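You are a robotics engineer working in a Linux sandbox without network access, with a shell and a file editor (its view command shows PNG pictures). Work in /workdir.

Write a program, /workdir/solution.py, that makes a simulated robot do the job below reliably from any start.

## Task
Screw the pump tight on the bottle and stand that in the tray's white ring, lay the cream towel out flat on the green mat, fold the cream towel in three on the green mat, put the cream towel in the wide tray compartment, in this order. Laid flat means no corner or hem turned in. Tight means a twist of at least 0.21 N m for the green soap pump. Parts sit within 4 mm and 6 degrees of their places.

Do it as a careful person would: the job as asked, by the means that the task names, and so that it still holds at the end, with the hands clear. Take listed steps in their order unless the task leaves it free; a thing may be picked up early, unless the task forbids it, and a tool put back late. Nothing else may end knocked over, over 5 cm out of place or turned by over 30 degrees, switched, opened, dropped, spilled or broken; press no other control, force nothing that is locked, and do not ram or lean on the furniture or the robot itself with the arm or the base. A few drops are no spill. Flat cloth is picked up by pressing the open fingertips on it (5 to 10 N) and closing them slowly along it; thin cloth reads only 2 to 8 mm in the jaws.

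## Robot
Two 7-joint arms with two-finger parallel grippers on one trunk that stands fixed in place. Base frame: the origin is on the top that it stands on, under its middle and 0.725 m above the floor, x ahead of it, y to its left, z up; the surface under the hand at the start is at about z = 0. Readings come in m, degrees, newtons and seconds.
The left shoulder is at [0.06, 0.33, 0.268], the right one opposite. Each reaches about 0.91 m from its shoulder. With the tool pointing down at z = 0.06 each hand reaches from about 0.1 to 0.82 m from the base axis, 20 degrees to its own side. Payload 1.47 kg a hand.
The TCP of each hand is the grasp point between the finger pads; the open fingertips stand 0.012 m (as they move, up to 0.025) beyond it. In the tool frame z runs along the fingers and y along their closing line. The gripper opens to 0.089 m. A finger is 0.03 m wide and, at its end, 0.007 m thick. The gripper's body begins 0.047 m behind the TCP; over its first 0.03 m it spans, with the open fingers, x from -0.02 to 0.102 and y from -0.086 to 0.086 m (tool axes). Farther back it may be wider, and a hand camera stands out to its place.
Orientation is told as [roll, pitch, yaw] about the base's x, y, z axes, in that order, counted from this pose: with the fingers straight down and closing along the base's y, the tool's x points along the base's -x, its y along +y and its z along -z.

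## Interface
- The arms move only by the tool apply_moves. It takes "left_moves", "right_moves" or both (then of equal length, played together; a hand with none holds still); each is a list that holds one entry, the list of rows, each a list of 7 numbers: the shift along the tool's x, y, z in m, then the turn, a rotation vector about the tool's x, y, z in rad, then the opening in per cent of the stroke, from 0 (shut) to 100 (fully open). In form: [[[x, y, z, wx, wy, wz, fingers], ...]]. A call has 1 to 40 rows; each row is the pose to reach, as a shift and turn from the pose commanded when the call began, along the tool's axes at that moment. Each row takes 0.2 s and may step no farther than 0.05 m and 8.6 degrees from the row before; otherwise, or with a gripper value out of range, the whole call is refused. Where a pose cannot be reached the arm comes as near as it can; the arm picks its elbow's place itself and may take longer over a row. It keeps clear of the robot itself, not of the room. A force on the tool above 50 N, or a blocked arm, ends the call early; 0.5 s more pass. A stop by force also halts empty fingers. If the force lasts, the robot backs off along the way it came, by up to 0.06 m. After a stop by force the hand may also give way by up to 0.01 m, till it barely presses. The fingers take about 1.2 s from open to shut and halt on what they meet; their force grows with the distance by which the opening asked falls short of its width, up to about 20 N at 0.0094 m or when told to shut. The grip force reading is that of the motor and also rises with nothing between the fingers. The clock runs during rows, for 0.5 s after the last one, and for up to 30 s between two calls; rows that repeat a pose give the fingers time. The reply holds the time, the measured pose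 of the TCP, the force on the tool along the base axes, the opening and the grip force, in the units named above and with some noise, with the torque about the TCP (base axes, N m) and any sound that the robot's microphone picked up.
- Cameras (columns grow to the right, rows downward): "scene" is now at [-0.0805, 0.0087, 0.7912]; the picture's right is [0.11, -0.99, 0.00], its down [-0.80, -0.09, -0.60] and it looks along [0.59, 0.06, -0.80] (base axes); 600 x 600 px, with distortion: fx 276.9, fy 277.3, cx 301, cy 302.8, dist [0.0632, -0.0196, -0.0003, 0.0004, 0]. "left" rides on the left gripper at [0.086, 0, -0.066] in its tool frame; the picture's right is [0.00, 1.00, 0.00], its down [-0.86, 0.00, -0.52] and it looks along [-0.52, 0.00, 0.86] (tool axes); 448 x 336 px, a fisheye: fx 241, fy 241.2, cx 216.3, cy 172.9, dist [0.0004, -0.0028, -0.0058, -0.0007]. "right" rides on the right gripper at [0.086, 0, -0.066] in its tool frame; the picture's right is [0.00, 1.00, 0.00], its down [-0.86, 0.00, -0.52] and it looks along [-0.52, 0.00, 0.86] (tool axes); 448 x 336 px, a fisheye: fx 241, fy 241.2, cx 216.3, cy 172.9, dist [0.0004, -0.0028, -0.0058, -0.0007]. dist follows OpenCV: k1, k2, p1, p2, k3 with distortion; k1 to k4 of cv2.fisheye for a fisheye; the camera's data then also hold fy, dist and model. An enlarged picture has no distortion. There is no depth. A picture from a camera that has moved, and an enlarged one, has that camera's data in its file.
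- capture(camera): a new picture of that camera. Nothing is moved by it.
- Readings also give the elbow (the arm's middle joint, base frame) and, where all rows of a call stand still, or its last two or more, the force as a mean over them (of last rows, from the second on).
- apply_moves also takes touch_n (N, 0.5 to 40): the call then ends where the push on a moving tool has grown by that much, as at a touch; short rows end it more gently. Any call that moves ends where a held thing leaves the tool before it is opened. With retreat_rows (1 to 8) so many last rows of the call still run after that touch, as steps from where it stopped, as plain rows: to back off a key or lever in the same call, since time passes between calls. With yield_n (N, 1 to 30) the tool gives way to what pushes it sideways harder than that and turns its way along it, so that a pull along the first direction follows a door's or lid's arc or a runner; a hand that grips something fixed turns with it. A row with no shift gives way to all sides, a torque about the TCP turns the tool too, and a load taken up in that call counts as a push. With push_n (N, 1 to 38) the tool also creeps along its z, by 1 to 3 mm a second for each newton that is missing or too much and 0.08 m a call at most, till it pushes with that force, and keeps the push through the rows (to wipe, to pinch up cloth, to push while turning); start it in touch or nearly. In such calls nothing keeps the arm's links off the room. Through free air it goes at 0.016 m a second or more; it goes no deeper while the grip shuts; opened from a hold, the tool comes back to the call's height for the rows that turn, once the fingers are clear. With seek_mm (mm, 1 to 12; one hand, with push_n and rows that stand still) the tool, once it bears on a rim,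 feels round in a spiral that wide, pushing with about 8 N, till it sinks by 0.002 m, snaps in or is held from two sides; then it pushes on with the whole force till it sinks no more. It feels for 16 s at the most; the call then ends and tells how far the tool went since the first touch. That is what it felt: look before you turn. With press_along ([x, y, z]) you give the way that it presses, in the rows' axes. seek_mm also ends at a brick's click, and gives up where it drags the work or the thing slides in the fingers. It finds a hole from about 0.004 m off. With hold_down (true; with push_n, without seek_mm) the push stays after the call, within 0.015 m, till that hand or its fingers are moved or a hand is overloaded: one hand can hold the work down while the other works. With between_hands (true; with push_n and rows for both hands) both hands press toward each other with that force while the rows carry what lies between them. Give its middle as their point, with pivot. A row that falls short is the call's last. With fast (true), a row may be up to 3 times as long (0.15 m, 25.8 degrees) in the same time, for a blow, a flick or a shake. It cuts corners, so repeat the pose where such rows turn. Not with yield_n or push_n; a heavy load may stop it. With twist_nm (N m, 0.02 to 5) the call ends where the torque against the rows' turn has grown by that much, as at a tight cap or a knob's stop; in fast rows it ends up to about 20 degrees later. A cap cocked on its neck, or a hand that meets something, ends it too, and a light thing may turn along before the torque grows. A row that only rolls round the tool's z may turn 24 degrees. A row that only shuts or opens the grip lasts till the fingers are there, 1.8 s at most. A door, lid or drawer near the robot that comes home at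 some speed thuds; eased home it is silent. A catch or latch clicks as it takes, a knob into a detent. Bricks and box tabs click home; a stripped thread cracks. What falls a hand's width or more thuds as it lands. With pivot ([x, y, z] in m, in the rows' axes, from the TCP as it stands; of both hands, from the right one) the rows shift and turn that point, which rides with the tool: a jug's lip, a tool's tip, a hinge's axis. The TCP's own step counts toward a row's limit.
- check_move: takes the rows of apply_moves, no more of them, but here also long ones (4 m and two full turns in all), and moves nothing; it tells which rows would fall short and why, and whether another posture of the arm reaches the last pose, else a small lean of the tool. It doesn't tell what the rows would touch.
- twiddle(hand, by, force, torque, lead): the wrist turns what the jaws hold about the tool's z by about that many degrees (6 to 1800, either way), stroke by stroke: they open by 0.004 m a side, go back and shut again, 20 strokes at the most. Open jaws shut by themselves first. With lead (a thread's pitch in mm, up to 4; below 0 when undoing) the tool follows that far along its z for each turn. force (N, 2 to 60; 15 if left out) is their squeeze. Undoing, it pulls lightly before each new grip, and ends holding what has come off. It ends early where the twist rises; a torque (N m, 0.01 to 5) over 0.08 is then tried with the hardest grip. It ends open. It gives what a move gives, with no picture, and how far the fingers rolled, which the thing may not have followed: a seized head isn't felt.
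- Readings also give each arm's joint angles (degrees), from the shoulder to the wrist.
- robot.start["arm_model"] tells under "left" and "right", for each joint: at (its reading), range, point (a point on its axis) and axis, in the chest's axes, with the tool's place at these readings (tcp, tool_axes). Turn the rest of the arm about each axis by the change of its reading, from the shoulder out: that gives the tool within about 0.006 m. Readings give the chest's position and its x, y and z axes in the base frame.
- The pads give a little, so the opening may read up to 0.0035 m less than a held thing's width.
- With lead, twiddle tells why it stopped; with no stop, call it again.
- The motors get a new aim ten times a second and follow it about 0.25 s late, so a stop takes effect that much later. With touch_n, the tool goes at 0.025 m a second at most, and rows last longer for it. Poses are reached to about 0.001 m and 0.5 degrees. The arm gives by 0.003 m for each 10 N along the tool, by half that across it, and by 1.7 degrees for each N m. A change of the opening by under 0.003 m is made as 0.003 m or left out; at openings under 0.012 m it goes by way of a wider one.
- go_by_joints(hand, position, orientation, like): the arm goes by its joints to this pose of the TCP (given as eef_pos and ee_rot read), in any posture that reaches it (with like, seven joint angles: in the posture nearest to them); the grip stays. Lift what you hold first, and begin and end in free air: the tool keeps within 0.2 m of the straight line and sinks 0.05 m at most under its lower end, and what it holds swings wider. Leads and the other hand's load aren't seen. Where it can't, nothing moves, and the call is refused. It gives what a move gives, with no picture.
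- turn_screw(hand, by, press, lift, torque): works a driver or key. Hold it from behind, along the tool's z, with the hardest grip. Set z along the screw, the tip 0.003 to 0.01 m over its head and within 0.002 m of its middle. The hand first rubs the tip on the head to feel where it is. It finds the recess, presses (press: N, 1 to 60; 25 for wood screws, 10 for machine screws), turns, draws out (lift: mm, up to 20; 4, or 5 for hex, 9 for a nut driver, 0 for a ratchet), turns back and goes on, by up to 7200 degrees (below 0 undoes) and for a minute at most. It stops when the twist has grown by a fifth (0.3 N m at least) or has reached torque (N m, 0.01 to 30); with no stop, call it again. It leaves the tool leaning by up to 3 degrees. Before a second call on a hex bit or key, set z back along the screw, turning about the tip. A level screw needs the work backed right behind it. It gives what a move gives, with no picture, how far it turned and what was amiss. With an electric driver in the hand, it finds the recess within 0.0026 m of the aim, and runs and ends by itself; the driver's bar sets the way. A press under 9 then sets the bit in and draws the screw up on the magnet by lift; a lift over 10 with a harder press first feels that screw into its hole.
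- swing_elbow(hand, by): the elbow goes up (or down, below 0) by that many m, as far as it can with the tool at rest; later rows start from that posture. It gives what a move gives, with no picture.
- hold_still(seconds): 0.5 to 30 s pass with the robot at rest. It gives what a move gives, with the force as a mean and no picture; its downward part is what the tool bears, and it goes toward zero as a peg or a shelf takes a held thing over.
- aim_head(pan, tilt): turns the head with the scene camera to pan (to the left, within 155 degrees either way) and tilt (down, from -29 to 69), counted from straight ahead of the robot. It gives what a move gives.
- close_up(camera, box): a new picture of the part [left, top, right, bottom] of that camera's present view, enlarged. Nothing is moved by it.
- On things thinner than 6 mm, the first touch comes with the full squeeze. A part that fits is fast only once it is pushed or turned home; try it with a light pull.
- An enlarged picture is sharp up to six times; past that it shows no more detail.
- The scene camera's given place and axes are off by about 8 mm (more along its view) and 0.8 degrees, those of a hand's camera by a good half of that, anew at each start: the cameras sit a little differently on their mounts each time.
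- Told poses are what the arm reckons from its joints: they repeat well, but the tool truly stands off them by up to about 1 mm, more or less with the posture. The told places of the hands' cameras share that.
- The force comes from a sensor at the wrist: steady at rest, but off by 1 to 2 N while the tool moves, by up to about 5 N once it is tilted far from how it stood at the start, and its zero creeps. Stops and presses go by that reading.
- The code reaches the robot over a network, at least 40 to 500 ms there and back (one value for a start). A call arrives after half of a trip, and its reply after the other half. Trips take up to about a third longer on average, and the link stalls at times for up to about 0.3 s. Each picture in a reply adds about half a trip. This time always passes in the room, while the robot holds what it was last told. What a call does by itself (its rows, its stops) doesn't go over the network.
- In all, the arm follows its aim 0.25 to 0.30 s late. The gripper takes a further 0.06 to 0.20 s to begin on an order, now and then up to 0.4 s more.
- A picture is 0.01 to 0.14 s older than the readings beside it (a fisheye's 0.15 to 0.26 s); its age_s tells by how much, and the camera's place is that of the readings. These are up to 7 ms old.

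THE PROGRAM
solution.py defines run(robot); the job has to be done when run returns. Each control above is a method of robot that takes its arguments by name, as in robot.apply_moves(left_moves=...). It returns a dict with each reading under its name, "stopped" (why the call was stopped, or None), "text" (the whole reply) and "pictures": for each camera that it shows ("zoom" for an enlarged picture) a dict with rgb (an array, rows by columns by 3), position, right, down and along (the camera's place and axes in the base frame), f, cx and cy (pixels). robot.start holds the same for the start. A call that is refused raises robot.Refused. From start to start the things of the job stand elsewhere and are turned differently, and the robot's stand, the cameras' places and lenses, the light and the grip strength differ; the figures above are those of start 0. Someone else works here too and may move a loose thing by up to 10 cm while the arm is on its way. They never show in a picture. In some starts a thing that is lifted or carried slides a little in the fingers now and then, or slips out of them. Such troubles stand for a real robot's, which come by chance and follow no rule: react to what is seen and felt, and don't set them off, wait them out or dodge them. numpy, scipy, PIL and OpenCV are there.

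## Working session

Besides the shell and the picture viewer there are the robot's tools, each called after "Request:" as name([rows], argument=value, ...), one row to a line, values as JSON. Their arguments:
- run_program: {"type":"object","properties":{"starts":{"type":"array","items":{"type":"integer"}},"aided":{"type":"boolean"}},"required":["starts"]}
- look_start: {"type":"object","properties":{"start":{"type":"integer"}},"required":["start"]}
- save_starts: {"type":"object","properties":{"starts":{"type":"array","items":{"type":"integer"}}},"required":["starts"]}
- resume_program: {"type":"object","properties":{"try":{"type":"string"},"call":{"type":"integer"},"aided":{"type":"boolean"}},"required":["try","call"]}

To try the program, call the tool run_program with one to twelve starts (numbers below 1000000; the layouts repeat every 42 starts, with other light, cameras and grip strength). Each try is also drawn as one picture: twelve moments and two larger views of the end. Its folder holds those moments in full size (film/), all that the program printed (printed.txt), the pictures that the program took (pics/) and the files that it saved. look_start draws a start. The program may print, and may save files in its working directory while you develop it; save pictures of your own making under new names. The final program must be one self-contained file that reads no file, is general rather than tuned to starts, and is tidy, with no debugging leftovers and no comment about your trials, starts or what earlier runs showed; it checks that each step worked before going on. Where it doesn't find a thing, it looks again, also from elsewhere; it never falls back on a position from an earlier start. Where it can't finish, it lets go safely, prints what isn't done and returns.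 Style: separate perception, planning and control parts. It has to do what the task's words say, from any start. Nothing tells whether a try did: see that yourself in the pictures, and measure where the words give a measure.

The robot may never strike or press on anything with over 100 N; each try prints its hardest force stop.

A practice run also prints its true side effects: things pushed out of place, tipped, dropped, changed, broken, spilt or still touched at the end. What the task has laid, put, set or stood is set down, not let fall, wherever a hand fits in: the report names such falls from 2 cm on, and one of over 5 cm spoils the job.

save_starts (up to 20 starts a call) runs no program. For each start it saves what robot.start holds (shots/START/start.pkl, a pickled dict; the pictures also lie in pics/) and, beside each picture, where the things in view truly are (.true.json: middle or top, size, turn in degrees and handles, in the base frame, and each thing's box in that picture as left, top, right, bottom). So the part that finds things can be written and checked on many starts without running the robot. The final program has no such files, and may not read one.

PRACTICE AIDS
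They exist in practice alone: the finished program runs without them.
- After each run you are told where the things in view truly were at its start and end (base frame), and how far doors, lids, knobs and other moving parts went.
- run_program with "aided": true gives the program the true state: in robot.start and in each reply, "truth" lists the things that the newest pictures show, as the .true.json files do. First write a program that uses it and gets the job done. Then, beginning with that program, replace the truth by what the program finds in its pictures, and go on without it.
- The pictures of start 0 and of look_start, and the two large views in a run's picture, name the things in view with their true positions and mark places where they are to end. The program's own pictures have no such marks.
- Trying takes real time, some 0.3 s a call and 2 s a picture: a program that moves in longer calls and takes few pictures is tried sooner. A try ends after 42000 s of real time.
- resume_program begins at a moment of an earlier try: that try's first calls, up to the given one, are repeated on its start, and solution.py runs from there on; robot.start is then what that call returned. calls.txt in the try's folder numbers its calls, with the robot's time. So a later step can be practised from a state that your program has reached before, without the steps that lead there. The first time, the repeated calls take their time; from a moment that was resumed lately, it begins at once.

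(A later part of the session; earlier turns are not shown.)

```bash
cd /workdir; cat src/45_eyes.py dev/hooks.py dev/wrap.py dev/quick.py dev/e10.py dev/tmock.py dev/tm.sh dev/sites.py dev/sub.py
```

```text
class Eyes:
    """Takes pictures, moving a hand's camera where that is needed, and hands them to the perception."""

    def __init__(self, rig):
        self.rig, self.planner, self.room = rig, rig.planner, rig.planner.room
        self.errors = {camera: np.zeros(6) for camera in MOUNT_ERROR}
        self.whole = {camera: (self._place(camera), Picture(data)) for camera, data in rig.reply["pictures"].items()}
        self.casts = {camera: colour_cast([picture]) for camera, (_, picture) in self.whole.items()}
        self.glare = {camera: 20 * np.mean(picture.rgb.min(-1) > 245) for camera, (_, picture) in self.whole.items()}

    def _place(self, camera):
        return self.rig.pose(camera) if camera in HANDS else (np.zeros(3), np.eye(3))

    def _camera(self, camera):
        """The camera's last whole picture, as if it were taken from where the camera is now."""
        (then, then_axes), picture = self.whole[camera]
        now, axes = self._place(camera)
        return picture.carried(axes @ then_axes.T, now - axes @ then_axes.T @ then)

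    def _capture(self, camera):
        picture = Picture(self.rig.robot.capture(camera=camera)["pictures"][camera], self.casts[camera])
        self.whole[camera] = self._place(camera), picture
        return picture

    def picture(self, camera, around=None, radius=None):
        """A picture from the calibrated camera; with `around`, enlarged on a ball of that radius about that point."""
        view = self._camera(camera)
        if around is None:
            return corrected(self._capture(camera), view.axes, self.errors[camera])
        height, width = view.rgb.shape[:2]
        half = min(view.f * np.arctan(radius / np.linalg.norm(around - view.position)), height / 2)
        u, v = np.clip(view.project(around), half, np.array([width, height]) - half)
        box = [int(round(edge)) for edge in (u - half, v - half, u + half, v + half)]
        data = self.rig.robot.close_up(camera=camera, box=box)["pictures"]["zoom"]
        return corrected(Picture(data, self.casts[camera]), view.axes, self.errors[camera])

    def visit(self, hand, target, distance, yaws=range(0, 360, 30), slants=(0, 15, 30, 45)):
        """Brings a hand's camera to look at a target; False if the arm finds no such view."""
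        views = list(itertools.product(yaws, slants, (1.0, 1.2)))
        scripts = [[viewpoint(target, yaw, distance * more, 90 - slant)] for yaw, slant, more in views]
        costs = [slant / 15 + 3 * (more - 1) for _, slant, more in views]
        try:
            self.rig.begin(hand, self.planner.one(hand, scripts, self.rig.joints(), costs))
        except Mishap:
            return False
        self.rig.settle(hand)
        return True

    def survey(self):
        """Finds the mat and the tray, and calibrates all cameras on the mat's edges."""
        rig, room = self.rig, self.room
        shots = [(camera, picture.axes, Picture(picture.data, self.casts[camera])) for camera, (_, picture) in self.whole.items()]

        def shoot(camera):
            picture = self._capture(camera)
            shots.append((camera, picture.axes, picture))
        for hand in HANDS:
            rig.swing_to(hand, READY_POSTURE)
            shoot(hand)
            rig.rest(hand)
        shoot("scene")
        for pan in (None, 0, 45, -45):
            if pan is not None:
                rig.aim_head(pan, 55)
                shoot("scene")
            pictures = [shot[2] for shot in shots]
            mat, mat_seen = find_rectangle(pictures, MAT_SIZE, 0.0, MAT, [TABLE])
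            tray, tray_seen = find_rectangle(pictures, TRAY_SIZE, 0.012, TRAY, [MAT, TABLE])
            if mat_seen > 0.3 and tray_seen > 0.6:
                break
        else:
            raise Failure("the mat or the tray is not in sight")
        room.mat, room.tray = mat, tray
        room.things["survey"] = np.array([[*tray.centre[:2], 0.0, 0.24]])
        target = at_height(mat.centre, 0.0) + [max(0.0, 0.25 - mat.centre[0]), 0, 0]
        for hand in HANDS:
            for yaw in (90, 180, 270):
                if self.visit(hand, target, 0.42, (yaw - 15, yaw, yaw + 15)):
                    shoot(hand)
            rig.rest(hand)
        del room.things["survey"]
        self.casts = {camera: colour_cast([p for c, _, p in shots if c == camera]) for camera in MOUNT_ERROR}
        shots = [(camera, mount, Picture(picture.data, self.casts[camera])) for camera, mount, picture in shots]
        room.mat, self.errors = calibrate(shots, mat)
        self.overviews = [corrected(picture, mount, self.errors[camera]) for camera, mount, picture in shots]
        room.tray = refine_tray(self.overviews, tray)

    def search(self, name, spots, examine):
        """Looks down on each spot in turn, with either hand, until examine(hand, spot) finds the thing."""
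        for distance, spot in itertools.product((0.36, 0.46), spots):
            for hand in sorted(HANDS, key=lambda h: self.glare[h] - self.rig.holds(h) - SIDE[h] * (spot[1] - 0.03)):
                self.rig.rest(OTHER[hand])
                if self.visit(hand, spot, distance):
                    found = examine(hand, self.room.floor(spot))
                    if found is not None:
                        return found
        raise Failure(f"the {name} is nowhere to be seen")

    def ring_near(self, hand, spot, reach):
        spot = at_height(spot, TRAY_FLOOR)
        ring, plain = find_circles(self.picture(hand, spot, reach + 0.04), spot, reach, [RING_CIRCLE])
        return ring if plain > 0.4 else None

    def neck_near(self, hand, foot, circles=NECK_CIRCLES, least=0.35):
        """The foot of the open bottle, seen from close above."""
        foot = self.room.floor(foot)
        foot, plain = find_circles(self.picture(hand, foot + UP * NECK_HEIGHT, 0.04), foot, 0.018, circles)
        return foot if plain > least else None

    def bottle_near(self, hand, spot):
        foot, plain = find_circles(self.picture(hand, spot, 0.19), spot, 0.17, BOTTLE_CIRCLES)
        if plain < 0.1 or not self.visit(hand, foot + UP * NECK_HEIGHT, 0.22):
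            return None
        first, facing = self.neck_near(hand, foot), bearing(-self.rig.pose(hand)[1][:, 0])
        if first is None or not self.visit(hand, first + UP * NECK_HEIGHT, 0.22, facing + np.array([180, 150, 210]), (0, 15)):
            return first
        second = self.neck_near(hand, first)
        return None if second is None else (first + second) / 2

    def pump_near(self, hand, spot, with_bottle):
        for green in green_spots(self.picture(hand), spot, 0.3)[:3]:
            pump = PumpView(self.picture(hand, green, 0.07)).find(green, self.room.floor(green)[2], with_bottle)
            if pump.match > 0.65:
                return pump
        return None

    def pump_view(self, hand, pump):
        return PumpView(self.picture(hand, pump.collar + pump.stem * 0.016, 0.042))

    def hidden(self, picture, camera):
        """Tells which points the robot's own parts hide from a camera."""
        joints = self.rig.joints()
        parts = [POLE_BALLS + [0, 0, 0, 0.012], [[0.06, 0.33 * side, 0.0, 0.08] for side in (1, -1)], [[0, 0, 0.0, 0.052]]]
        parts += [np.column_stack([self.planner.arms[hand].balls(joints[hand][None])[0], BALL_RADII + 0.008])
                  for hand in HANDS if hand != camera]
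        balls = np.vstack(parts)
        balls = balls[np.linalg.norm(balls[:, :3] - picture.position, axis=1) > 0.15]
        return lambda points: behind_balls(picture.position, points, balls)

    def free_spots(self, radius):
        """Places in the wide compartment and on the mat with nothing on the floor around them."""
        room = self.room
        view = TopView(self.picture("scene"), (room.mat.centre + room.tray.centre) / 2, 0.5, 0.005)
        bare = ndimage.distance_transform_edt(ndimage.binary_closing(view.kind == MAT, iterations=2)) * view.cell
        in_tray = compartment(room.tray).world([-0.085, 0.0, 0.085], [0, 0, 0], TRAY_FLOOR)
        on_mat = [spot for spot in view.points[::12, ::12][bare[::12, ::12] > radius] if room.mat.distance(spot) < 0]
        spots = list(in_tray) + sorted(on_mat, key=lambda spot: np.linalg.norm(spot - [0.45, 0, 0]))[:4]
        return [spot for spot in spots if all(np.linalg.norm(thing[0, :2] - spot[:2]) > radius + 0.035 for thing in room.things.values())]

    def towel(self, around, radius=0.36):
        """The towel's outline, as the head sees it around a place."""
        around = at_height(around, 0.0)
        picture = self.picture("scene", around, radius)
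        return Outline(picture, around, radius, self.hidden(picture, "scene"))

    def find_towel(self):
        """Looks for the towel on the mat, then round about, and has it in the middle of the view."""
        mat, tray = self.room.mat, self.room.tray
        for around in (mat.centre, tray.centre, *mat.grid(2, 2)):
            seen = self.towel(around)
            if seen.share > 0.08:
                middle = seen.points.mean(0)
                return seen if np.linalg.norm(middle - around) < 0.15 else self.towel(middle)
        raise Failure("the towel is nowhere to be seen")


import pickle as _pk, time as _tm, traceback as _tb
np.set_printoptions(precision=4,suppress=True,linewidth=200)
_LOG=open('log.txt','w')
def log(*a): print(*a,file=_LOG,flush=True)
class Spy:
    def __init__(s,r):
        s._r=r; s.start=r.start; s.Refused=r.Refused; s.n=0; s.t0=_tm.time(); s.truth={}; s.last=r.start; s.keep=[]; s._note(r.start)
    def _note(s,r):
        for t in r.get('truth',[]): s.truth[t['name']]=t
    def __getattr__(s,name):
        f=getattr(s._r,name)
        def call(**k):
            s.n+=1
            try: r=f(**k)
            except s.Refused as e:
                log(f'#{s.n} {name} REFUSED {str(e)[:250]}'); raise
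            s._note(r)
            if name in('capture','close_up'):
                pic=r['pictures'][k['camera'] if name=='capture' else 'zoom']
                cv2.imwrite(f'p{s.n:03d}.png',pic['rgb'][:,:,::-1])
                _pk.dump(dict(pic=pic,camera=k['camera'],truth=dict(s.truth),reply={a:b for a,b in s.last.items() if a not in('pictures','text')}),open(f'p{s.n:03d}.pkl','wb'))
                log(f'#{s.n} {name} {k}')
            elif 'clock' in r:
                s.last=r
                hs=[h for h in HANDS if h+'_moves' in k or k.get('hand')==h] or HANDS
                o={a:b for a,b in k.items() if not a.endswith('_moves') and a not in('position','orientation','like','hand')}
                ex=[x[:170] for x in r['text'].split('\n') if not x.startswith(('left_','right_','clock','chest','head')) and 'joints allow' not in x]
                for h in hs:
                    log(f"#{s.n} {name[:5]} {o or ''} t={r['clock']}/{_tm.time()-s.t0:.0f} {h[0]} p={r[h+'_eef_pos']} r={r[h+'_ee_rot']} F={r[h+'_force']} T={r[h+'_wrist_torque']} g={r[h+'_finger_gap']}/{r[h+'_grasp_force']}".replace(', ',','))
                if ex: log('      >>',ex)
            else: log(f'#{s.n} {name}',r['text'][:250])
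            return r
        return call
def tw(spy):
    t=spy.truth.get('cream towel')
    if t: log('   towel',t['own_corners'],t['lies_open'],t['top_z'])
    return t
def tp(spy):
    for n in('green soap pump','ribbed bottle'):
        t=spy.truth.get(n)
        if t: log('   ',n,t['centre'],'yaw',t['yaw'],'tilt',t['tilt'],{k:v for k,v in t.items() if k not in('name','centre','yaw','tilt','size','foot_top_z','box')})
def true_room(spy):
    room=Room(); T=spy.truth
    room.mat=Box(T['green mat']['top'],T['green mat']['yaw'],T['green mat']['size'])
    t=T['washstand tray']; room.tray=Box(t['centre'],t['yaw'],t['size'][:2])
    if 'ribbed bottle' in T:
        c=T['ribbed bottle']['centre']; room.things['bottle']=np.array([[c[0],c[1],z,r] for z,r in((0.025,0.028),(0.055,0.028),(0.085,0.018))])
    return room
import warnings; warnings.filterwarnings('ignore',message='Gimbal')
def instrument(spy,rig,eyes):
    real=eyes.picture
    def picture(*a,**k):
        p=real(*a,**k); _pk.dump(dict(pic=p.data,cast=p.cast,camera=a[0],truth=dict(spy.truth),pose={h:rig.pose(h) for h in HANDS},joints=rig.joints()),open(f'c{spy.n:03d}.pkl','wb')); return p
    eyes.picture=picture
def show(v):
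    if isinstance(v,Pump): return f'Pump(c={v.collar},stem={v.stem},noz={bearing(v.nozzle):.0f},m={v.match:.2f})'
    if isinstance(v,Box): return f'Box({v.centre[:2]},{v.yaw:.1f},{v.size})'
    if isinstance(v,Corner): return f'Corner({v.point[:2]},in={v.inward:.0f},ang={v.angle:.0f},f={v.fault:.1f})'
    if isinstance(v,Outline): return f'Outline(area={v.share:.2f},{[show(c) for c in v.corners]})'
    if isinstance(v,(tuple,list)): return '('+','.join(show(x) for x in v[:6])+')'
    if isinstance(v,dict): return '{'+','.join(f'{k}:{show(x)}' for k,x in v.items())+'}'
    if isinstance(v,np.ndarray): return str(v) if v.size<5 else '[..]'
    if isinstance(v,float): return f'{v:.4g}'
    return str(v)[:60] if isinstance(v,(int,str,bool,type(None))) else '.'
def trace(obj,names,after=None):
    for name in names.split():
        def wrap_(f,name=name):
            def g(*a,**k):
                log('ENTER',name,show(a))
                try: r=f(*a,**k)
                except Failure as e: log('RAISE',name,repr(e)); raise
                log('LEAVE',name,show(r))
                if after: after()
                return r
            return g
        if isinstance(obj,dict): obj[name]=wrap_(obj[name])
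        else: setattr(obj,name,wrap_(getattr(obj,name)))
def true_pump(spy):
    T=spy.truth; P=T.get('green soap pump'); H=T.get('green soap pump head')
    if not P: return
    c=np.array(P['centre'])
    if P['tilt']<30: a=UP
    else:
        a=heading(P['yaw']+90); a=a*np.sign(a@((np.array(H['centre'])-c) if H else heading(T['washstand tray']['yaw'])))
    B=T.get('ribbed bottle',{})
    log('    TRUE collar',c+0.034*a,'stem',a,'tilt',P['tilt'],'yaw',P['yaw'],'| bottle',B.get('centre'),B.get('tilt'),B.get('yaw'))
def surveyed(spy,eyes):
    if 'green mat' not in spy.truth or 'washstand tray' not in spy.truth: return
    tr=true_room(spy); room=eyes.room
    d=lambda x,y:f'{1000*(x.centre-y.centre)[0]:5.1f} {1000*(x.centre-y.centre)[1]:5.1f} {wrap(x.yaw-y.yaw,180):5.1f}'
    log('SURVEY mat',d(room.mat,tr.mat),'tray',d(room.tray,tr.tray),'true ring',tr.tray.world(*RING_IN_TRAY))
def dump_state(eyes):
    room=eyes.room; b=lambda x:(x.centre.tolist(),x.yaw,x.size.tolist())
    log('STATE',repr(dict(errors={k:v.tolist() for k,v in eyes.errors.items()},casts={k:np.asarray(v).tolist() for k,v in eyes.casts.items()},mat=b(room.mat),tray=b(room.tray),things={k:v.tolist() for k,v in room.things.items()})))
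def quick(spy):
    room=true_room(spy); pl=Planner(spy.start,room); rig=Rig(spy,pl); eyes=Eyes(rig)
    for h in HANDS+HANDS[:1]: rig.rest(h)
    p=eyes._capture('scene'); eyes.casts['scene']=colour_cast([p]); p=Picture(p.data,eyes.casts['scene'])
    mat,err=calibrate([('scene',p.axes,p)],room.mat); q=corrected(p,p.axes,err['scene'])
    ch=turn(UP,room.mat.yaw-mat.yaw); q=q.carried(ch,room.mat.centre-ch@mat.centre)
    eyes.errors['scene']=np.r_[p.axes.T@(q.position-p.position),p.axes.T@Rotation.from_matrix(q.axes@p.axes.T).as_rotvec()]
    instrument(spy,rig,eyes)
    return rig,eyes
def which(robot): return START_OF.get(round(float(robot.start['pictures']['scene']['f']),3),0)
def run(robot):
    import os; log(os.getcwd())
    spy=Spy(robot); pl=Planner(robot.start,Room()); rig=Rig(spy,pl); eyes=Eyes(rig)
    try:
        eyes.survey(); surveyed(spy,eyes); dump_state(eyes); instrument(spy,rig,eyes)
        D=Dispenser(rig,eyes)
        def limit():
            true_pump(spy)
            if spy.n>330: raise RuntimeError('limit')
        trace(D,'put_back find_ring find_bottle pick check_hold feel_in seat insert hand_over take_from_above twist tighten stand_in_ring leave_in_ring',limit)
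        trace(globals(),'fit_pump find_circles')
        D.run(); surveyed(spy,eyes); print('pump done',rig.reply['clock'],spy.n)
    except Exception as e: log(_tb.format_exc()); print('EXC',repr(e))
# dry run of the towel job on the kinematic mock: tmock.py seed start...
exec(open('/workdir/dev/mock.py').read())
import time,warnings; warnings.filterwarnings('ignore')
def dry(s,seed):
    m,rig,eyes,cl,T=setup(s); room=rig.planner.room; rng=np.random.default_rng(s+1000*seed)
    room.clutter=c=Clutter(room.mat,room.tray,eyes.overviews); c.free|=eyes.hidden(eyes.overviews[0],'scene')(c.view.points); c._measure(); c.update=lambda o:None
    eyes.towel=lambda around,**k: Outline(painted(m.start,room,eyes.poly),at_height(around,0),0.36)
    h=Box(T['cream towel']['centre'],rng.uniform(0,360),[1,1])
    eyes.poly=h.world(np.array([0.14,0.06,0.0,-0.07,-0.1,-0.1,-0.07,0,0.06]),np.array([0,0.08,0.1,0.08,0.03,-0.03,-0.08,-0.1,-0.08]))
    out=[]; jit=lambda b:Box(b.centre+rng.normal(0,0.006,3),b.yaw+rng.normal(0,2),b.size)
    lay0,carry0,fold0=cl.lay,cl.carry,cl.fold; S=dict(n=0)
    def lay(l,plans,st):
        lay0(l,plans,st); b=jit(l.site); sg=np.sign(l.onward@b.across)
        if st==0:
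            eyes.poly=b.world(np.array([0.23,0.11,0,-0.11,-0.23]),sg*np.array([0.11,-0.115,-0.045,-0.115,0.11])); out.append(f'M{l.site.yaw:.0f}')
        else:
            S['n']+=1; eyes.poly=b.corners(); k=''
            if S['n']==1:
                i=rng.integers(4); P=b.corners(); eyes.poly=np.vstack([P[:i],P[i]+unit(P[i-1]-P[i])*0.05,P[i]+unit(P[(i+1)%4]-P[i])*0.05,P[i+1:]])
            else: k=f" off{room.mat.distance(l.site.corners()).max()*1000:.0f} tr{room.tray.distance(l.site.grid(30,30)).min()*1000:.0f} cl{room.clutter.distance(l.site.grid(30,30)).min()*1000:.0f}"
            out.append(f"{'L' if l.site.size[0]>0.3 else 's'}({l.first_yaw:.0f}>{l.first_yaw+l.swivel:.0f} m{plans['left'].merit:.1f}{k})")
    def carry(scripts,**k):
        carry0(scripts,**k)
        if len(scripts)==1 and k.get('step')==0.02 and k.get('smooth') and job.folds==0:
            (hd,(a,b)),=scripts.items(); u=unit(at_height(b[0]-a[0],0)); t=Box(a[0]-u*0.04,bearing(u),[1,1])
            eyes.poly=t.world(np.array([0,0.08,0.25,0.25,0.08]),np.array([0,-0.08,-0.03,0.03,0.08])); out.append('trail-'+hd[0])
    def fold(boxes,flap,below):
        b=fold0(boxes,flap,below)
        if b: eyes.poly=Box(b.world(-flap/2,0),b.yaw,[b.size[0]-flap,b.size[1]]).corners()
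        out.append(f'fold{b.yaw%360:.0f}' if b else 'NOFOLD'); return b
    cl.lay,cl.carry,cl.fold=lay,carry,fold; job=Laundry(cl); worst=0
    try:
        for i in range(10):
            t=time.time()
            try: done=job.step()
            except Mishap as e: out.append(f'MISHAP({str(e)[-12:]} {m.short[-1:]})'); cl.free_hands(); done=False
            worst=max(worst,time.time()-t)
            if done: out.append('stowed'); break
        else: out.append('UNFINISHED')
    except Failure as e: out.append(f'FAIL {e}')
    print(s,f't={m.t:.0f} cpu={worst:.1f}',' '.join(out),flush=True)
if __name__=='__main__':
    for s in sys.argv[2:]: dry(int(s),int(sys.argv[1]))
#!/bin/bash
# tm.sh seed starts... : dry runs on two cores
export OMP_NUM_THREADS=1 OPENBLAS_NUM_THREADS=1; cd /workdir; seed=$1; shift; a=(); b=(); i=0
for s in "$@"; do if ((i%2)); then a+=($s); else b+=($s); fi; ((i++)); done
python3 dev/tmock.py $seed "${a[@]}" > /tmp/a.txt 2>&1 & python3 dev/tmock.py $seed "${b[@]}" > /tmp/b.txt 2>&1; wait; cat /tmp/a.txt /tmp/b.txt | sort -n | cut -c1-330
import sys; __name__='x'
exec(open('/workdir/dev/tmock.py').read())
ims=[]
for s in range(42):
    m,rig,eyes,cl,T=setup(s); room=rig.planner.room
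    room.clutter=c=Clutter(room.mat,room.tray,eyes.overviews); c.free|=eyes.hidden(eyes.overviews[0],'scene')(c.view.points); c._measure()
    n=260; k=n/1.05; im=np.full((n,n,3),200,np.uint8); px=lambda P:np.round(np.stack([n/2-np.asarray(P)[...,1]*k,(0.9-np.asarray(P)[...,0])*k],-1)*8).astype(np.int32)
    for q in px(c.view.points[c.field<0])//8:
        if 0<=q[0]<n and 0<=q[1]<n: im[max(0,q[1]-1):q[1]+1,max(0,q[0]-1):q[0]+1]=90
    cv2.fillPoly(im,[px(room.mat.corners())],(90,170,90),shift=3); cv2.fillPoly(im,[px(room.tray.corners())],(90,150,200),shift=3)
    cv2.polylines(im,[px(compartment(room.tray).corners())],True,(60,100,150),1,shift=3)
    for x,y,r in FEET+[(*room.things['bottle'][0,:2],0.026)]: cv2.circle(im,tuple(px([x,y]).tolist()),int(r*k*8),(0,0,0),1,shift=3)
    cv2.circle(im,tuple(px(T['cream towel']['centre']).tolist()),24,(255,255,255),-1,shift=3)
    t=time.time(); A=Sites(room,0.025).best(TOWEL_SIZE); t=time.time()-t; B=Sites(room,0.05).best(DOUBLED_SIZE)
    for i,(cost,b) in enumerate(A[:2]): cv2.polylines(im,[px(b.corners())],True,(255,255,255) if i==0 else (255,160,0),1,cv2.LINE_AA,shift=3)
    cv2.polylines(im,[px(B[0][1].corners())],True,(0,0,255),1,cv2.LINE_AA,shift=3)
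    cv2.putText(im,f"{s}: "+' '.join(f'{b.yaw:.0f}/{c:.0f}' for c,b in A[:4]),(2,12),0,0.4,(0,255,255),1); cv2.putText(im,' '.join(f'{b.yaw:.0f}/{c:.0f}' for c,b in B[:4]),(2,26),0,0.4,(0,0,255),1)
    ims.append(im)
print(t); cv2.imwrite('/tmp/s1.png',np.vstack([np.hstack(ims[i:i+7]) for i in range(0,42,7)]))
def sub(f,a,b):
    f='/workdir/src/'+f; s=open(f).read(); assert s.count(a)==1,(f,s.count(a),a); open(f,'w').write(s.replace(a,b))
def between(f,a,b,new):
    f='/workdir/src/'+f; s=open(f).read(); i=s.index(a); j=s.index(b,i) if b else len(s); open(f,'w').write(s[:i]+new+s[j:])
```

```bash
cd /workdir; cat src/50_pump.py
```

```text
# ---------------------------------------------------------------- the job: the pump and the bottle

SEATED_TWIST = 0.19
TIGHT_TWIST = 0.30
LEAST_TWIST = 0.24
# How far the pump may be off a guess: in the fingers, lying on a floor and standing upright.
IN_HAND_SPREAD = (0.0006, 0.004, 0.004, 5, 0.5, 8)
LYING_SPREAD = (0.005, 0.0005, 0.005, 1, 8, 12)
UPRIGHT_SPREAD = (0.005, 0.005, 0.005, 1, 1, 20)


class Dispenser:
    """Puts the pump into the bottle, screws it tight and stands the bottle in the ring."""

    def __init__(self, rig, eyes):
        self.rig, self.eyes, self.planner, self.room = rig, eyes, rig.planner, rig.planner.room
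        self.joined = self.tight = self.confirmed = False
        self.foot = self.ring = None
        self.last_seen = self.room.tray.centre
        self.held = None

    def run(self):
        for _ in range(8):
            try:
                return self.attempt()
            except Mishap as mishap:
                print("trying the pump again:", mishap)
                self.put_back()
        raise Failure("the pump could not be screwed on and stood in the ring")

    def put_back(self):
        """Frees the hands: the pump alone is laid in the tray, the bottle is stood where it stood."""
        rig = self.rig
        for hand in sorted(HANDS, key=rig.gap, reverse=True):
            if rig.holds(hand) and rig.holds(OTHER[hand]):
                self.withdraw(hand)
            elif not rig.holds(hand):
                rig.set_down(hand)
        for hand in filter(rig.holds, HANDS):
            rig.rest(OTHER[hand])
            position, axes = rig.pose(hand)
            if self.joined:
                self.room.things.clear()
                by_body = rig.gap(hand) > 0.04
                offset = -UP * BODY_BELOW_COLLAR if by_body else position - self.held.pump((position, axes)).collar
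                scripts = [[(self.foot + UP * height + turn(UP, yaw) @ offset, turn(UP, yaw) @ axes)
                            for height in (0.2, 0.15 if by_body else COLLAR_ON_THREAD + 0.015)] for yaw in range(0, 360, 20)]
            else:
                scripts = lay_down_scripts(self.held, self.eyes.free_spots(0.075))
            plan = rig.begin(hand, self.planner.one(hand, scripts, rig.joints()))
            rig.move(hand, plan.poses[1], step=0.02)
            self.last_seen = plan.poses[1][0]
            rig.set_down(hand)
        self.room.things.clear()

    def withdraw(self, hand):
        """Opens the fingers and draws them back from the bottle."""
        self.rig.set_fingers([hand], 70, 100)
        position, axes = self.rig.pose(hand)
        self.rig.move(hand, (position - axes[:, 2] * 0.1, axes), step=0.03)

    def attempt(self):
        self.find_ring()
        pump = self.eyes.search("pump", self.spots(self.last_seen), lambda h, spot: self.eyes.pump_near(h, spot, self.joined))
        self.joined |= pump.upright
        if not self.joined:
            self.find_bottle()
        hand = self.pick(pump)
        if not self.joined:
            self.insert(hand)
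        self.take_from_above(hand, self.hand_over(hand))
        if self.tight:
            self.rig.set_fingers([hand], 45, 0)
        else:
            self.tighten(hand)
            self.tight = True
        self.stand_in_ring(hand)

    def spots(self, first):
        tray = self.room.tray
        return [at_height(first, 0.0), *tray.world([0, 0, 0.12, -0.12], [0.15, -0.15, 0, 0]), self.room.mat.centre]

    def find_ring(self):
        spots = self.spots(self.room.tray.centre)
        self.ring = self.eyes.search("ring", spots, lambda hand, spot: self.eyes.ring_near(hand, spot, 0.16))
        self.room.tray = oriented_tray(self.room.tray, self.ring)

    def find_bottle(self):
        self.foot = self.eyes.search("bottle", self.spots(self.room.tray.centre), self.eyes.bottle_near)
        self.room.things["bottle"] = bottle_balls(self.foot)
        for hand in filter(self.rig.holds, HANDS):
            self.rig.rest(OTHER[hand])

    def pick_plans(self, hand, pump, ways):
        """Plans for taking the pump, and their worth with the insertion that is to follow."""
        now = {hand: self.rig.joints()[hand], OTHER[hand]: REST_POSTURE}
        plans = self.planner.one(hand, [pick_script(pump, *way[:2]) for way in ways], now, [way[2] for way in ways])
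        if not plans:
            return -np.inf, plans
        held = Held(plans[0].poses[2], pump)
        scripts = insertion_scripts(held, self.room.floor(pump.collar) if self.joined else self.foot)[0]
        onward = [self.planner.one(hand, scripts[::2], now, ignore=["bottle"]),
                  self.planner.one(hand, [[(self.ring + UP * 0.15, tool(yaw, lean))] for yaw in range(0, 360, 60)
                                          for lean in (0, 22)], now, ignore=["bottle"])]
        return plans[0].merit + sum(found[0].merit if found else -10 for found in onward), plans

    def pick(self, pump):
        """Takes the pump by its collar, from the side; gives the hand that holds it."""
        rig, eyes, ways = self.rig, self.eyes, pick_ways(pump)
        self.last_seen = pump.collar
        options = {hand: self.pick_plans(hand, pump, ways) for hand in HANDS}
        hand = max(HANDS, key=lambda h: options[h][0])
        rig.rest(OTHER[hand])
        rig.set_fingers([hand], 70)
        plan = rig.begin(hand, options[hand][1])
        views = []
        for pose in plan.poses[:2]:
            rig.carry(hand, pose, step=0.025, rest=1)
            views.append(eyes.pump_view(hand, pump))
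            seen = fit_pump(views, pump, UPRIGHT_SPREAD if pump.upright else LYING_SPREAD)
            if seen.match < 0.65:
                raise Mishap("the pump is no longer where it was seen")
            pump = seen
        script = pick_script(pump, *ways[plan.index][:2])
        rig.carry(hand, script[1], grip=60)
        rig.move(hand, script[2], step=0.008, touch_n=6)
        rig.set_fingers([hand], 0)
        self.held = Held(rig.pose(hand), pump)
        self.held.collar[1] = 0.0
        if not 0.024 < rig.gap(hand) < 0.034:
            rig.set_fingers([hand], 70)
            raise Mishap("the fingers missed the collar")
        rig.carry(hand, script[3], step=0.025)
        if self.joined:
            rig.begin(hand, self.planner.one(hand, [[self.held.upright(at_height(pump.collar, 0.22), tool(yaw, -70))]
                                                    for yaw in range(0, 360, 20)], rig.joints()))
        return hand

    def check_hold(self, hand):
        """Looks how the pump sits in the fingers; False if it has slid since it was last seen."""
        pose = self.rig.pose(hand)
        seen = known = self.held.pump(pose)
        view, closing = self.eyes.pump_view(hand, known), pose[1][:, 1]
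        frame = np.column_stack([closing, np.cross(known.stem, closing), known.stem])
        for _ in range(2):
            seen = fit_pump([view], seen, IN_HAND_SPREAD, frame)
        if seen.match < 0.55 or not 0.024 < self.rig.gap(hand) < 0.031:
            raise Mishap("the pump has slipped")
        slide = frame.T @ (seen.collar - known.collar)
        tilt = np.degrees(np.arctan2(seen.stem @ frame[:, 1], seen.stem @ known.stem))
        firm = abs(tilt) < 2.5 and abs(slide[1]) < 0.002 and abs(slide[2]) < 0.005
        share, roll = 0.5 if firm else 1.0, turn(known.stem, bearing(known.axes.T @ seen.nozzle))
        self.held = Held(pose, Pump(known.collar + frame[:, 1:] @ slide[1:] * share, turn(closing, -tilt * share) @ roll @ known.axes))
        return firm

    def press(self, hand, axes, point, clearance=0.003, force=6.0):
        """Lifts the collar clear, brings it over a point and lowers it until it bears; gives where it is then."""
        rig = self.rig
        position, now = rig.pose(hand)
        rise = max(point[2] + clearance - self.held.pump((position, now)).collar[2], 0.003)
        above = self.held.upright(point, axes)
        rig.move(hand, (position + UP * rise, now), (at_height(above[0], position[2] + rise), above[1]),
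                 self.held.upright(point - UP * 0.016, axes), step=0.004, touch_n=force)
        if rig.lost_hold():
            raise Mishap("the pump has slipped")
        return self.held.pump(rig.pose(hand)).collar

    def aim_at_neck(self, hand):
        """Holds the pump over the neck, and makes sure that both are as they were seen; gives the plan."""
        rig = self.rig
        for _ in range(3):
            scripts, costs = insertion_scripts(self.held, self.foot)
            plan = rig.begin(hand, self.planner.one(hand, scripts, rig.joints(), costs, ignore=["bottle"]))
            rig.carry(hand, plan.poses[1], step=0.02, rest=2)
            if not self.check_hold(hand):
                scripts = [[rig.pose(hand)] + script[1:] for script in insertion_scripts(self.held, self.foot)[0]]
                if not self.planner.one(hand, [scripts[plan.index]], rig.joints(), from_here=True, ignore=["bottle"]):
                    continue
                rig.carry(hand, scripts[plan.index][1], step=0.02, rest=2)
                self.check_hold(hand)
            foot, before = self.eyes.neck_near(hand, self.foot, BOTTLE_CIRCLES, 0.2), self.foot
            if self.confirmed or (foot is not None and np.linalg.norm(foot - before) < 0.005):
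                self.confirmed = False
                return plan
            rig.carry(hand, plan.poses[0])
            self.find_bottle()
            self.confirmed = np.linalg.norm(self.foot - before) < 0.005
        raise Mishap("the bottle's neck is not to be seen under the pump")

    def seat(self, hand, axes):
        """With the tube in the neck, presses the collar down round about until it sinks onto the thread."""
        rim, misses = self.foot + UP * COLLAR_ON_RIM, []
        half_way = (COLLAR_ON_THREAD - COLLAR_ON_RIM) / 2
        for probe in range(1, 19):
            offset = self.press(hand, axes, rim + next_probe(misses, 0.0016)) - rim
            if offset[2] < half_way + 0.001 or probe % 6 == 0:
                self.rig.settle(hand)
                if not self.check_hold(hand):
                    misses = []
                    offset = self.press(hand, axes, self.held.pump(self.rig.pose(hand)).collar) - rim
                height = self.held.pump(self.rig.pose(hand)).collar[2] - rim[2]
                if height < half_way:
                    return height > -0.013
            misses.append((offset, 0.001 if offset[2] < 0.005 else 0.003))
        return False

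    def insert(self, hand):
        """Lowers the pump into the neck, presses its collar on the thread and starts it."""
        rig = self.rig
        for again in (True, True, False):
            plan = self.aim_at_neck(hand)
            axes = plan.poses[2][1]
            rig.carry(hand, self.held.upright(self.foot + UP * COLLAR_IN_SIGHT, axes), step=0.01)
            if (rig.move(hand, self.held.upright(self.foot + UP * (COLLAR_ON_RIM + 0.015), axes), step=0.005, touch_n=3.5)
                    and self.seat(hand, axes)):
                self.joined = True
                del self.room.things["bottle"]
                pump = self.held.pump(rig.pose(hand))
                rig.carry(hand, self.held.upright(pump.collar - UP * 0.0005, plan.poses[4][1]), step_angle=4)
                return
            position, now = rig.pose(hand)
            rig.carry(hand, (at_height(position, plan.poses[0][0][2]), now), step=0.015)
            if again:
                self.find_bottle()
        raise Mishap("the pump does not go into the bottle")

    def hand_over(self, hand):
        """Lifts the bottle by the collar and gives its body to the other hand; gives the pump's place."""
        rig, holder = self.rig, OTHER[hand]
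        plans = plan_handover(self.planner, hand, self.held, rig.pose(hand), rig.joints())
        if plans is None:
            raise Mishap("the hands can't meet at the bottle")
        mine, theirs = plans[0].poses, plans[1].poses
        self.last_seen = mine[2][0]
        rig.carry(hand, *mine[1:3], step=0.02, step_angle=6)
        rig.set_fingers([holder], 100)
        rig.begin(holder, [plans[1]])
        self.check_hold(hand)
        rig.carry(hand, self.held.upright(theirs[1][0] + theirs[1][1][:, 2] * 0.004 + UP * BODY_BELOW_COLLAR, mine[2][1]))
        rig.carry(holder, theirs[1], step=0.02)
        rig.set_fingers([holder], 70, 62, 0)
        if rig.gap(holder) < 0.04:
            self.joined = False
            self.room.things["bottle"] = bottle_balls(self.foot)
            rig.move(holder, theirs[0], grip=100)
            raise Mishap("the bottle did not come along")
        pump, (middle, axes) = self.held.pump(rig.pose(hand)), rig.pose(holder)
        pump = Pump(pump.collar + axes[:, 1] * ((middle - pump.collar) @ axes[:, 1]), turn(UP, bearing(pump.nozzle)))
        rig.set_fingers([hand], 50, 100)
        rig.move(hand, mine[3], step=0.025)
        self.room.things["bottle"] = bottle_balls(pump.collar - UP * COLLAR_ON_THREAD, True)
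        return pump

    @staticmethod
    def upright_pump(views, collar):
        guesses = [Pump(collar, turn(UP, yaw)) for yaw in range(0, 360, 15)]
        return fit_pump(views, max(guesses, key=lambda pump: sum(view.match(pump)[0] for view in views)), UPRIGHT_SPREAD)

    def take_from_above(self, hand, pump):
        """Brings the open fingers down round the collar."""
        rig = self.rig
        plan = rig.begin(hand, self.planner.one(hand, screw_scripts(pump), rig.joints(), ignore=["bottle"]))
        del self.room.things["bottle"]
        (grip, axes), views = plan.poses[1], []
        for height in (0.1, 0.035):
            rig.carry(hand, (grip + UP * height, axes), step=0.025, rest=1)
            views.append(self.eyes.pump_view(hand, pump))
        seen = self.upright_pump(views, pump.collar)
        if seen.match < 0.55:
            raise Mishap("the bottle has slipped")
        pump = Pump(seen.collar, turn(UP, bearing(seen.nozzle)))
        rig.carry(hand, screw_scripts(pump)[plan.index][1], step=0.015)
        self.held = Held(rig.pose(hand), pump)

    def roll(self, hand, angle, step, pitch=THREAD_PITCH, **options):
        """Rolls the tool clockwise along the thread; gives the angle that it went."""
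        rig, before = self.rig, self.rig.pose(hand)[1]
        count = int(np.ceil(abs(angle) / step))
        angles = angle * np.arange(1, count + 1) / count
        rig.send({hand: [[0, 0, float(pitch * a / 360), 0, 0, float(np.radians(a)), rig.grip[hand]] for a in angles]}, **options)
        went = bearing((before.T @ rig.pose(hand)[1])[:, 0])
        return angle / 2 + wrap(went - angle / 2)

    def twist(self, hand):
        """The twist between the hands, as both wrists feel it."""
        self.rig.wait(0.6)
        if self.rig.gap(hand) < 0.025 or self.rig.gap(OTHER[hand]) < 0.04:
            raise Mishap("the bottle has slipped")
        return (self.rig.torque(hand)[2] - self.rig.torque(OTHER[hand])[2]) / 2

    def tighten(self, hand):
        """Screws the collar down by half turns, and in small steps from where it seats; ends holding it."""
        rig, seated = self.rig, []
        for _ in range(7):
            rig.wait(0.8)
            slack = (rig.torque(hand)[2] - rig.torque(OTHER[hand])[2]) / 2
            rig.set_fingers([hand], 45, 0)
            went = 0.0
            while went < 175:
                if not seated:
                    went += max(self.roll(hand, 180 - went, 8, twist_nm=0.15), 0.5)
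                    if not rig.stopped():
                        break
                went += self.roll(hand, 4, 2)
                twist = self.twist(hand) - slack
                if seated or twist > SEATED_TWIST:
                    seated.append(twist)
                if sum(t > TIGHT_TWIST for t in seated) > 1 or (len(seated) > 7 and max(seated) > LEAST_TWIST):
                    return
                if len(seated) > 10:
                    raise Mishap("the fingers slip on the collar")
            rig.set_fingers([hand], 100)
            self.roll(hand, -180, 22, pitch=0.0)
        raise Mishap("the collar does not seat")

    def stand_in_ring(self, hand):
        """Takes the bottle from the holding hand and lowers it into the ring."""
        rig, holder = self.rig, OTHER[hand]
        self.held.collar[:2] = 0.0
        pose = rig.pose(hand)
        pump = self.held.pump(pose)
        grip = ring_grip(self.planner, hand, pose, pump, self.ring, rig.joints())
        if not np.allclose(grip[1], pose[1]):
            rig.set_fingers([hand], 55)
            rig.carry(hand, grip, step_angle=5)
            rig.set_fingers([hand], 0)
            self.held = Held(rig.pose(hand), pump)
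            self.held.collar[1] = 0.0
        self.withdraw(holder)
        self.room.things["bottle"] = bottle_balls(pump.collar - UP * COLLAR_SEATED, True)
        rig.rest(holder)
        del self.room.things["bottle"]
        for _ in range(3):
            scripts = ring_scripts(self.held, self.ring)
            plans = self.planner.one(hand, [[rig.pose(hand)] + s for s in scripts], rig.joints(), from_here=True,
                                     costs=[abs(wrap(bearing(s[0][1][:, 0]) - bearing(rig.pose(hand)[1][:, 0]))) / 200 for s in scripts])
            plan = plans[0] if plans else rig.begin(hand, self.planner.one(hand, scripts, rig.joints()))
            look, above = scripts[plan.index][:2]
            self.last_seen = self.ring
            rig.carry(hand, look, step=0.025, rest=2)
            ring = self.eyes.ring_near(hand, self.ring, 0.02)
            if ring is None:
                self.find_ring()
                continue
            self.ring = ring
            rig.carry(hand, self.held.upright(ring + UP * 0.12, above[1]), step=0.02)
            if self.feel_into_ring(hand, above[1]):
                return self.leave_in_ring(hand)
            rig.carry(hand, above, step=0.02)
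        raise Mishap("the bottle does not go into the ring")

    def feel_into_ring(self, hand, axes):
        """Feels for the height of the ring's rim, then presses round about until the bottle sinks in."""
        expected, misses = self.ring + UP * (COLLAR_SEATED + 0.01), []
        rim = at_height(expected, self.press(hand, axes, expected + self.room.tray.across * 0.012, 0.008, 3.0)[2])
        for _ in range(12 if abs(rim[2] - expected[2]) < 0.008 else 0):
            offset = self.press(hand, axes, rim + next_probe(misses, 0.004)) - rim
            if offset[2] < -0.006:
                return True
            misses.append((offset, 0.0025))
        return False

    def leave_in_ring(self, hand):
        """Lets go, and looks whether the bottle stands upright in the ring."""
        rig, views = self.rig, []
        pump = Pump(self.ring + UP * COLLAR_SEATED, np.eye(3))
        rig.set_fingers([hand], 45, 100)
        for rise in (0.035, 0.04):
            rig.carry(hand, (rig.pose(hand)[0] + UP * rise, rig.pose(hand)[1]), step=0.025, rest=1)
            views.append(self.eyes.pump_view(hand, pump))
        seen = self.upright_pump(views, pump.collar)
        if seen.match < 0.6 or np.linalg.norm((seen.collar - pump.collar)[:2]) > 0.007:
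            raise Mishap("the bottle does not stand in the ring")
        self.room.things["bottle"] = bottle_balls(self.ring, True)
```

```bash
cd /workdir; cat dev/mock.py; python3 dev/sites.py
```

```text
# kinematic stand-in for the robot, for dry runs
exec(open('/workdir/dev/off.py').read())
class Mock:
    class Refused(Exception): pass
    def __init__(s,st):
        s.start=st; s.arms={h:Arm(st,h) for h in HANDS}; s.q={h:np.radians(st[h+'_joint angles']) for h in HANDS}; s.g={h:0.0888 for h in HANDS}; s.t=0; s.n=0; s.short=[]
    def pose(s,h):
        p,a=s.arms[h].forward(s.q[h][None])[:2]; return p[0],a[0]
    def reply(s,stopped=None,text=''):
        s.n+=1; r=dict(clock=round(s.t,1),stopped=stopped,text=text,pictures={})
        for h in HANDS:
            p,a=s.pose(h); r.update({h+'_eef_pos':p.tolist(),h+'_ee_rot':reading_from_axes(a).tolist(),h+'_finger_gap':s.g[h],h+'_force':[0,0,0],h+'_wrist_torque':[0,0,0],h+'_joint angles':np.degrees(s.q[h]).tolist(),h+'_grasp_force':0})
        return r
    def go_by_joints(s,hand,position,orientation,like):
        s.t+=1.5+np.abs(s.q[hand]-np.radians(like)).max()*0.8; s.q[hand]=np.radians(like); return s.reply()
    def hold_still(s,seconds): s.t+=seconds; return s.reply()
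    def check_move(s,**k): return dict(text='ok')
    def apply_moves(s,touch_n=None,push_n=None,press_along=None,**k):
        stopped=None; text=''
        for key,(rows,) in k.items():
            h=key[:-6]; p0,a0=s.pose(h); last=np.zeros(6); assert 1<=len(rows)<=40,len(rows)
            for r in rows:
                r=np.array(r); assert np.linalg.norm(r[:3]-last[:3])<=0.0501 and np.degrees((Rotation.from_rotvec(last[3:6]).inv()*Rotation.from_rotvec(r[3:6])).magnitude())<8.61 and 0<=r[6]<=100,(r,last); last=r[:6]
                p=p0+a0@r[:3]; a=a0@Rotation.from_rotvec(r[3:6]).as_matrix(); s.g[h]=max(0.004,r[6]/100*0.089)
                if touch_n and (p+a[:,2]*tip_reach(s.g[h]))[2]<0.001: stopped='touch'; break
                q,miss=s.arms[h].solve(s.q[h][None],p[None],a[None],8); s.q[h]=q[0]
                if miss[0]>0.004 or s.arms[h].room_in_joints(q)[0]<0: text='out of reach'; s.short.append((s.n,h,p.round(3)))
        s.t+=0.2*len(rows)+0.7
        return s.reply(stopped,text)
def painted(st,room,poly):
    n=900; f=700; pos=room.mat.centre+[0,0,0.8]
    pic=Picture(dict(rgb=np.zeros((n,n,3),np.uint8),f=f,cx=n/2,cy=n/2,position=pos,right=[0,-1,0],down=[-1,0,0],along=[0,0,-1]))
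    col=lambda k,l:(np.exp([HUES[k][0],0,HUES[k][1]])*l).tolist()
    pic.rgb[:]=col(MAT,80); cv2.fillPoly(pic.rgb,[np.round(pic.project(np.array(poly)*[1,1,0]+[0,0,0.004])*16).astype(np.int32)],col(TOWEL,160),shift=4)
    return pic
def setup(s):
    st,T=load(s); room=true_room(T); m=Mock(st); pl=Planner(st,room); rig=Rig(m,pl); rig.reply={**m.reply(),'pictures':st['pictures']}; eyes=Eyes(rig)
    room.things={'bottle':bottle_balls(room.tray.world(*RING_IN_TRAY,TRAY_FLOOR),True)}
    p=Picture(st['pictures']['scene'],eyes.casts['scene']); mat,err=calibrate([('scene',p.axes,p)],room.mat); q=corrected(p,p.axes,err['scene'])
    ch=turn(UP,room.mat.yaw-mat.yaw); eyes.overviews=[q.carried(ch,room.mat.centre-ch@mat.centre)]
    eyes.poly=None; eyes.towel=lambda *a,**k: Outline(painted(st,room,eyes.poly),room.mat.centre,0.36)
    return m,rig,eyes,Cloth(rig,eyes),T
0.10316705703735352
```

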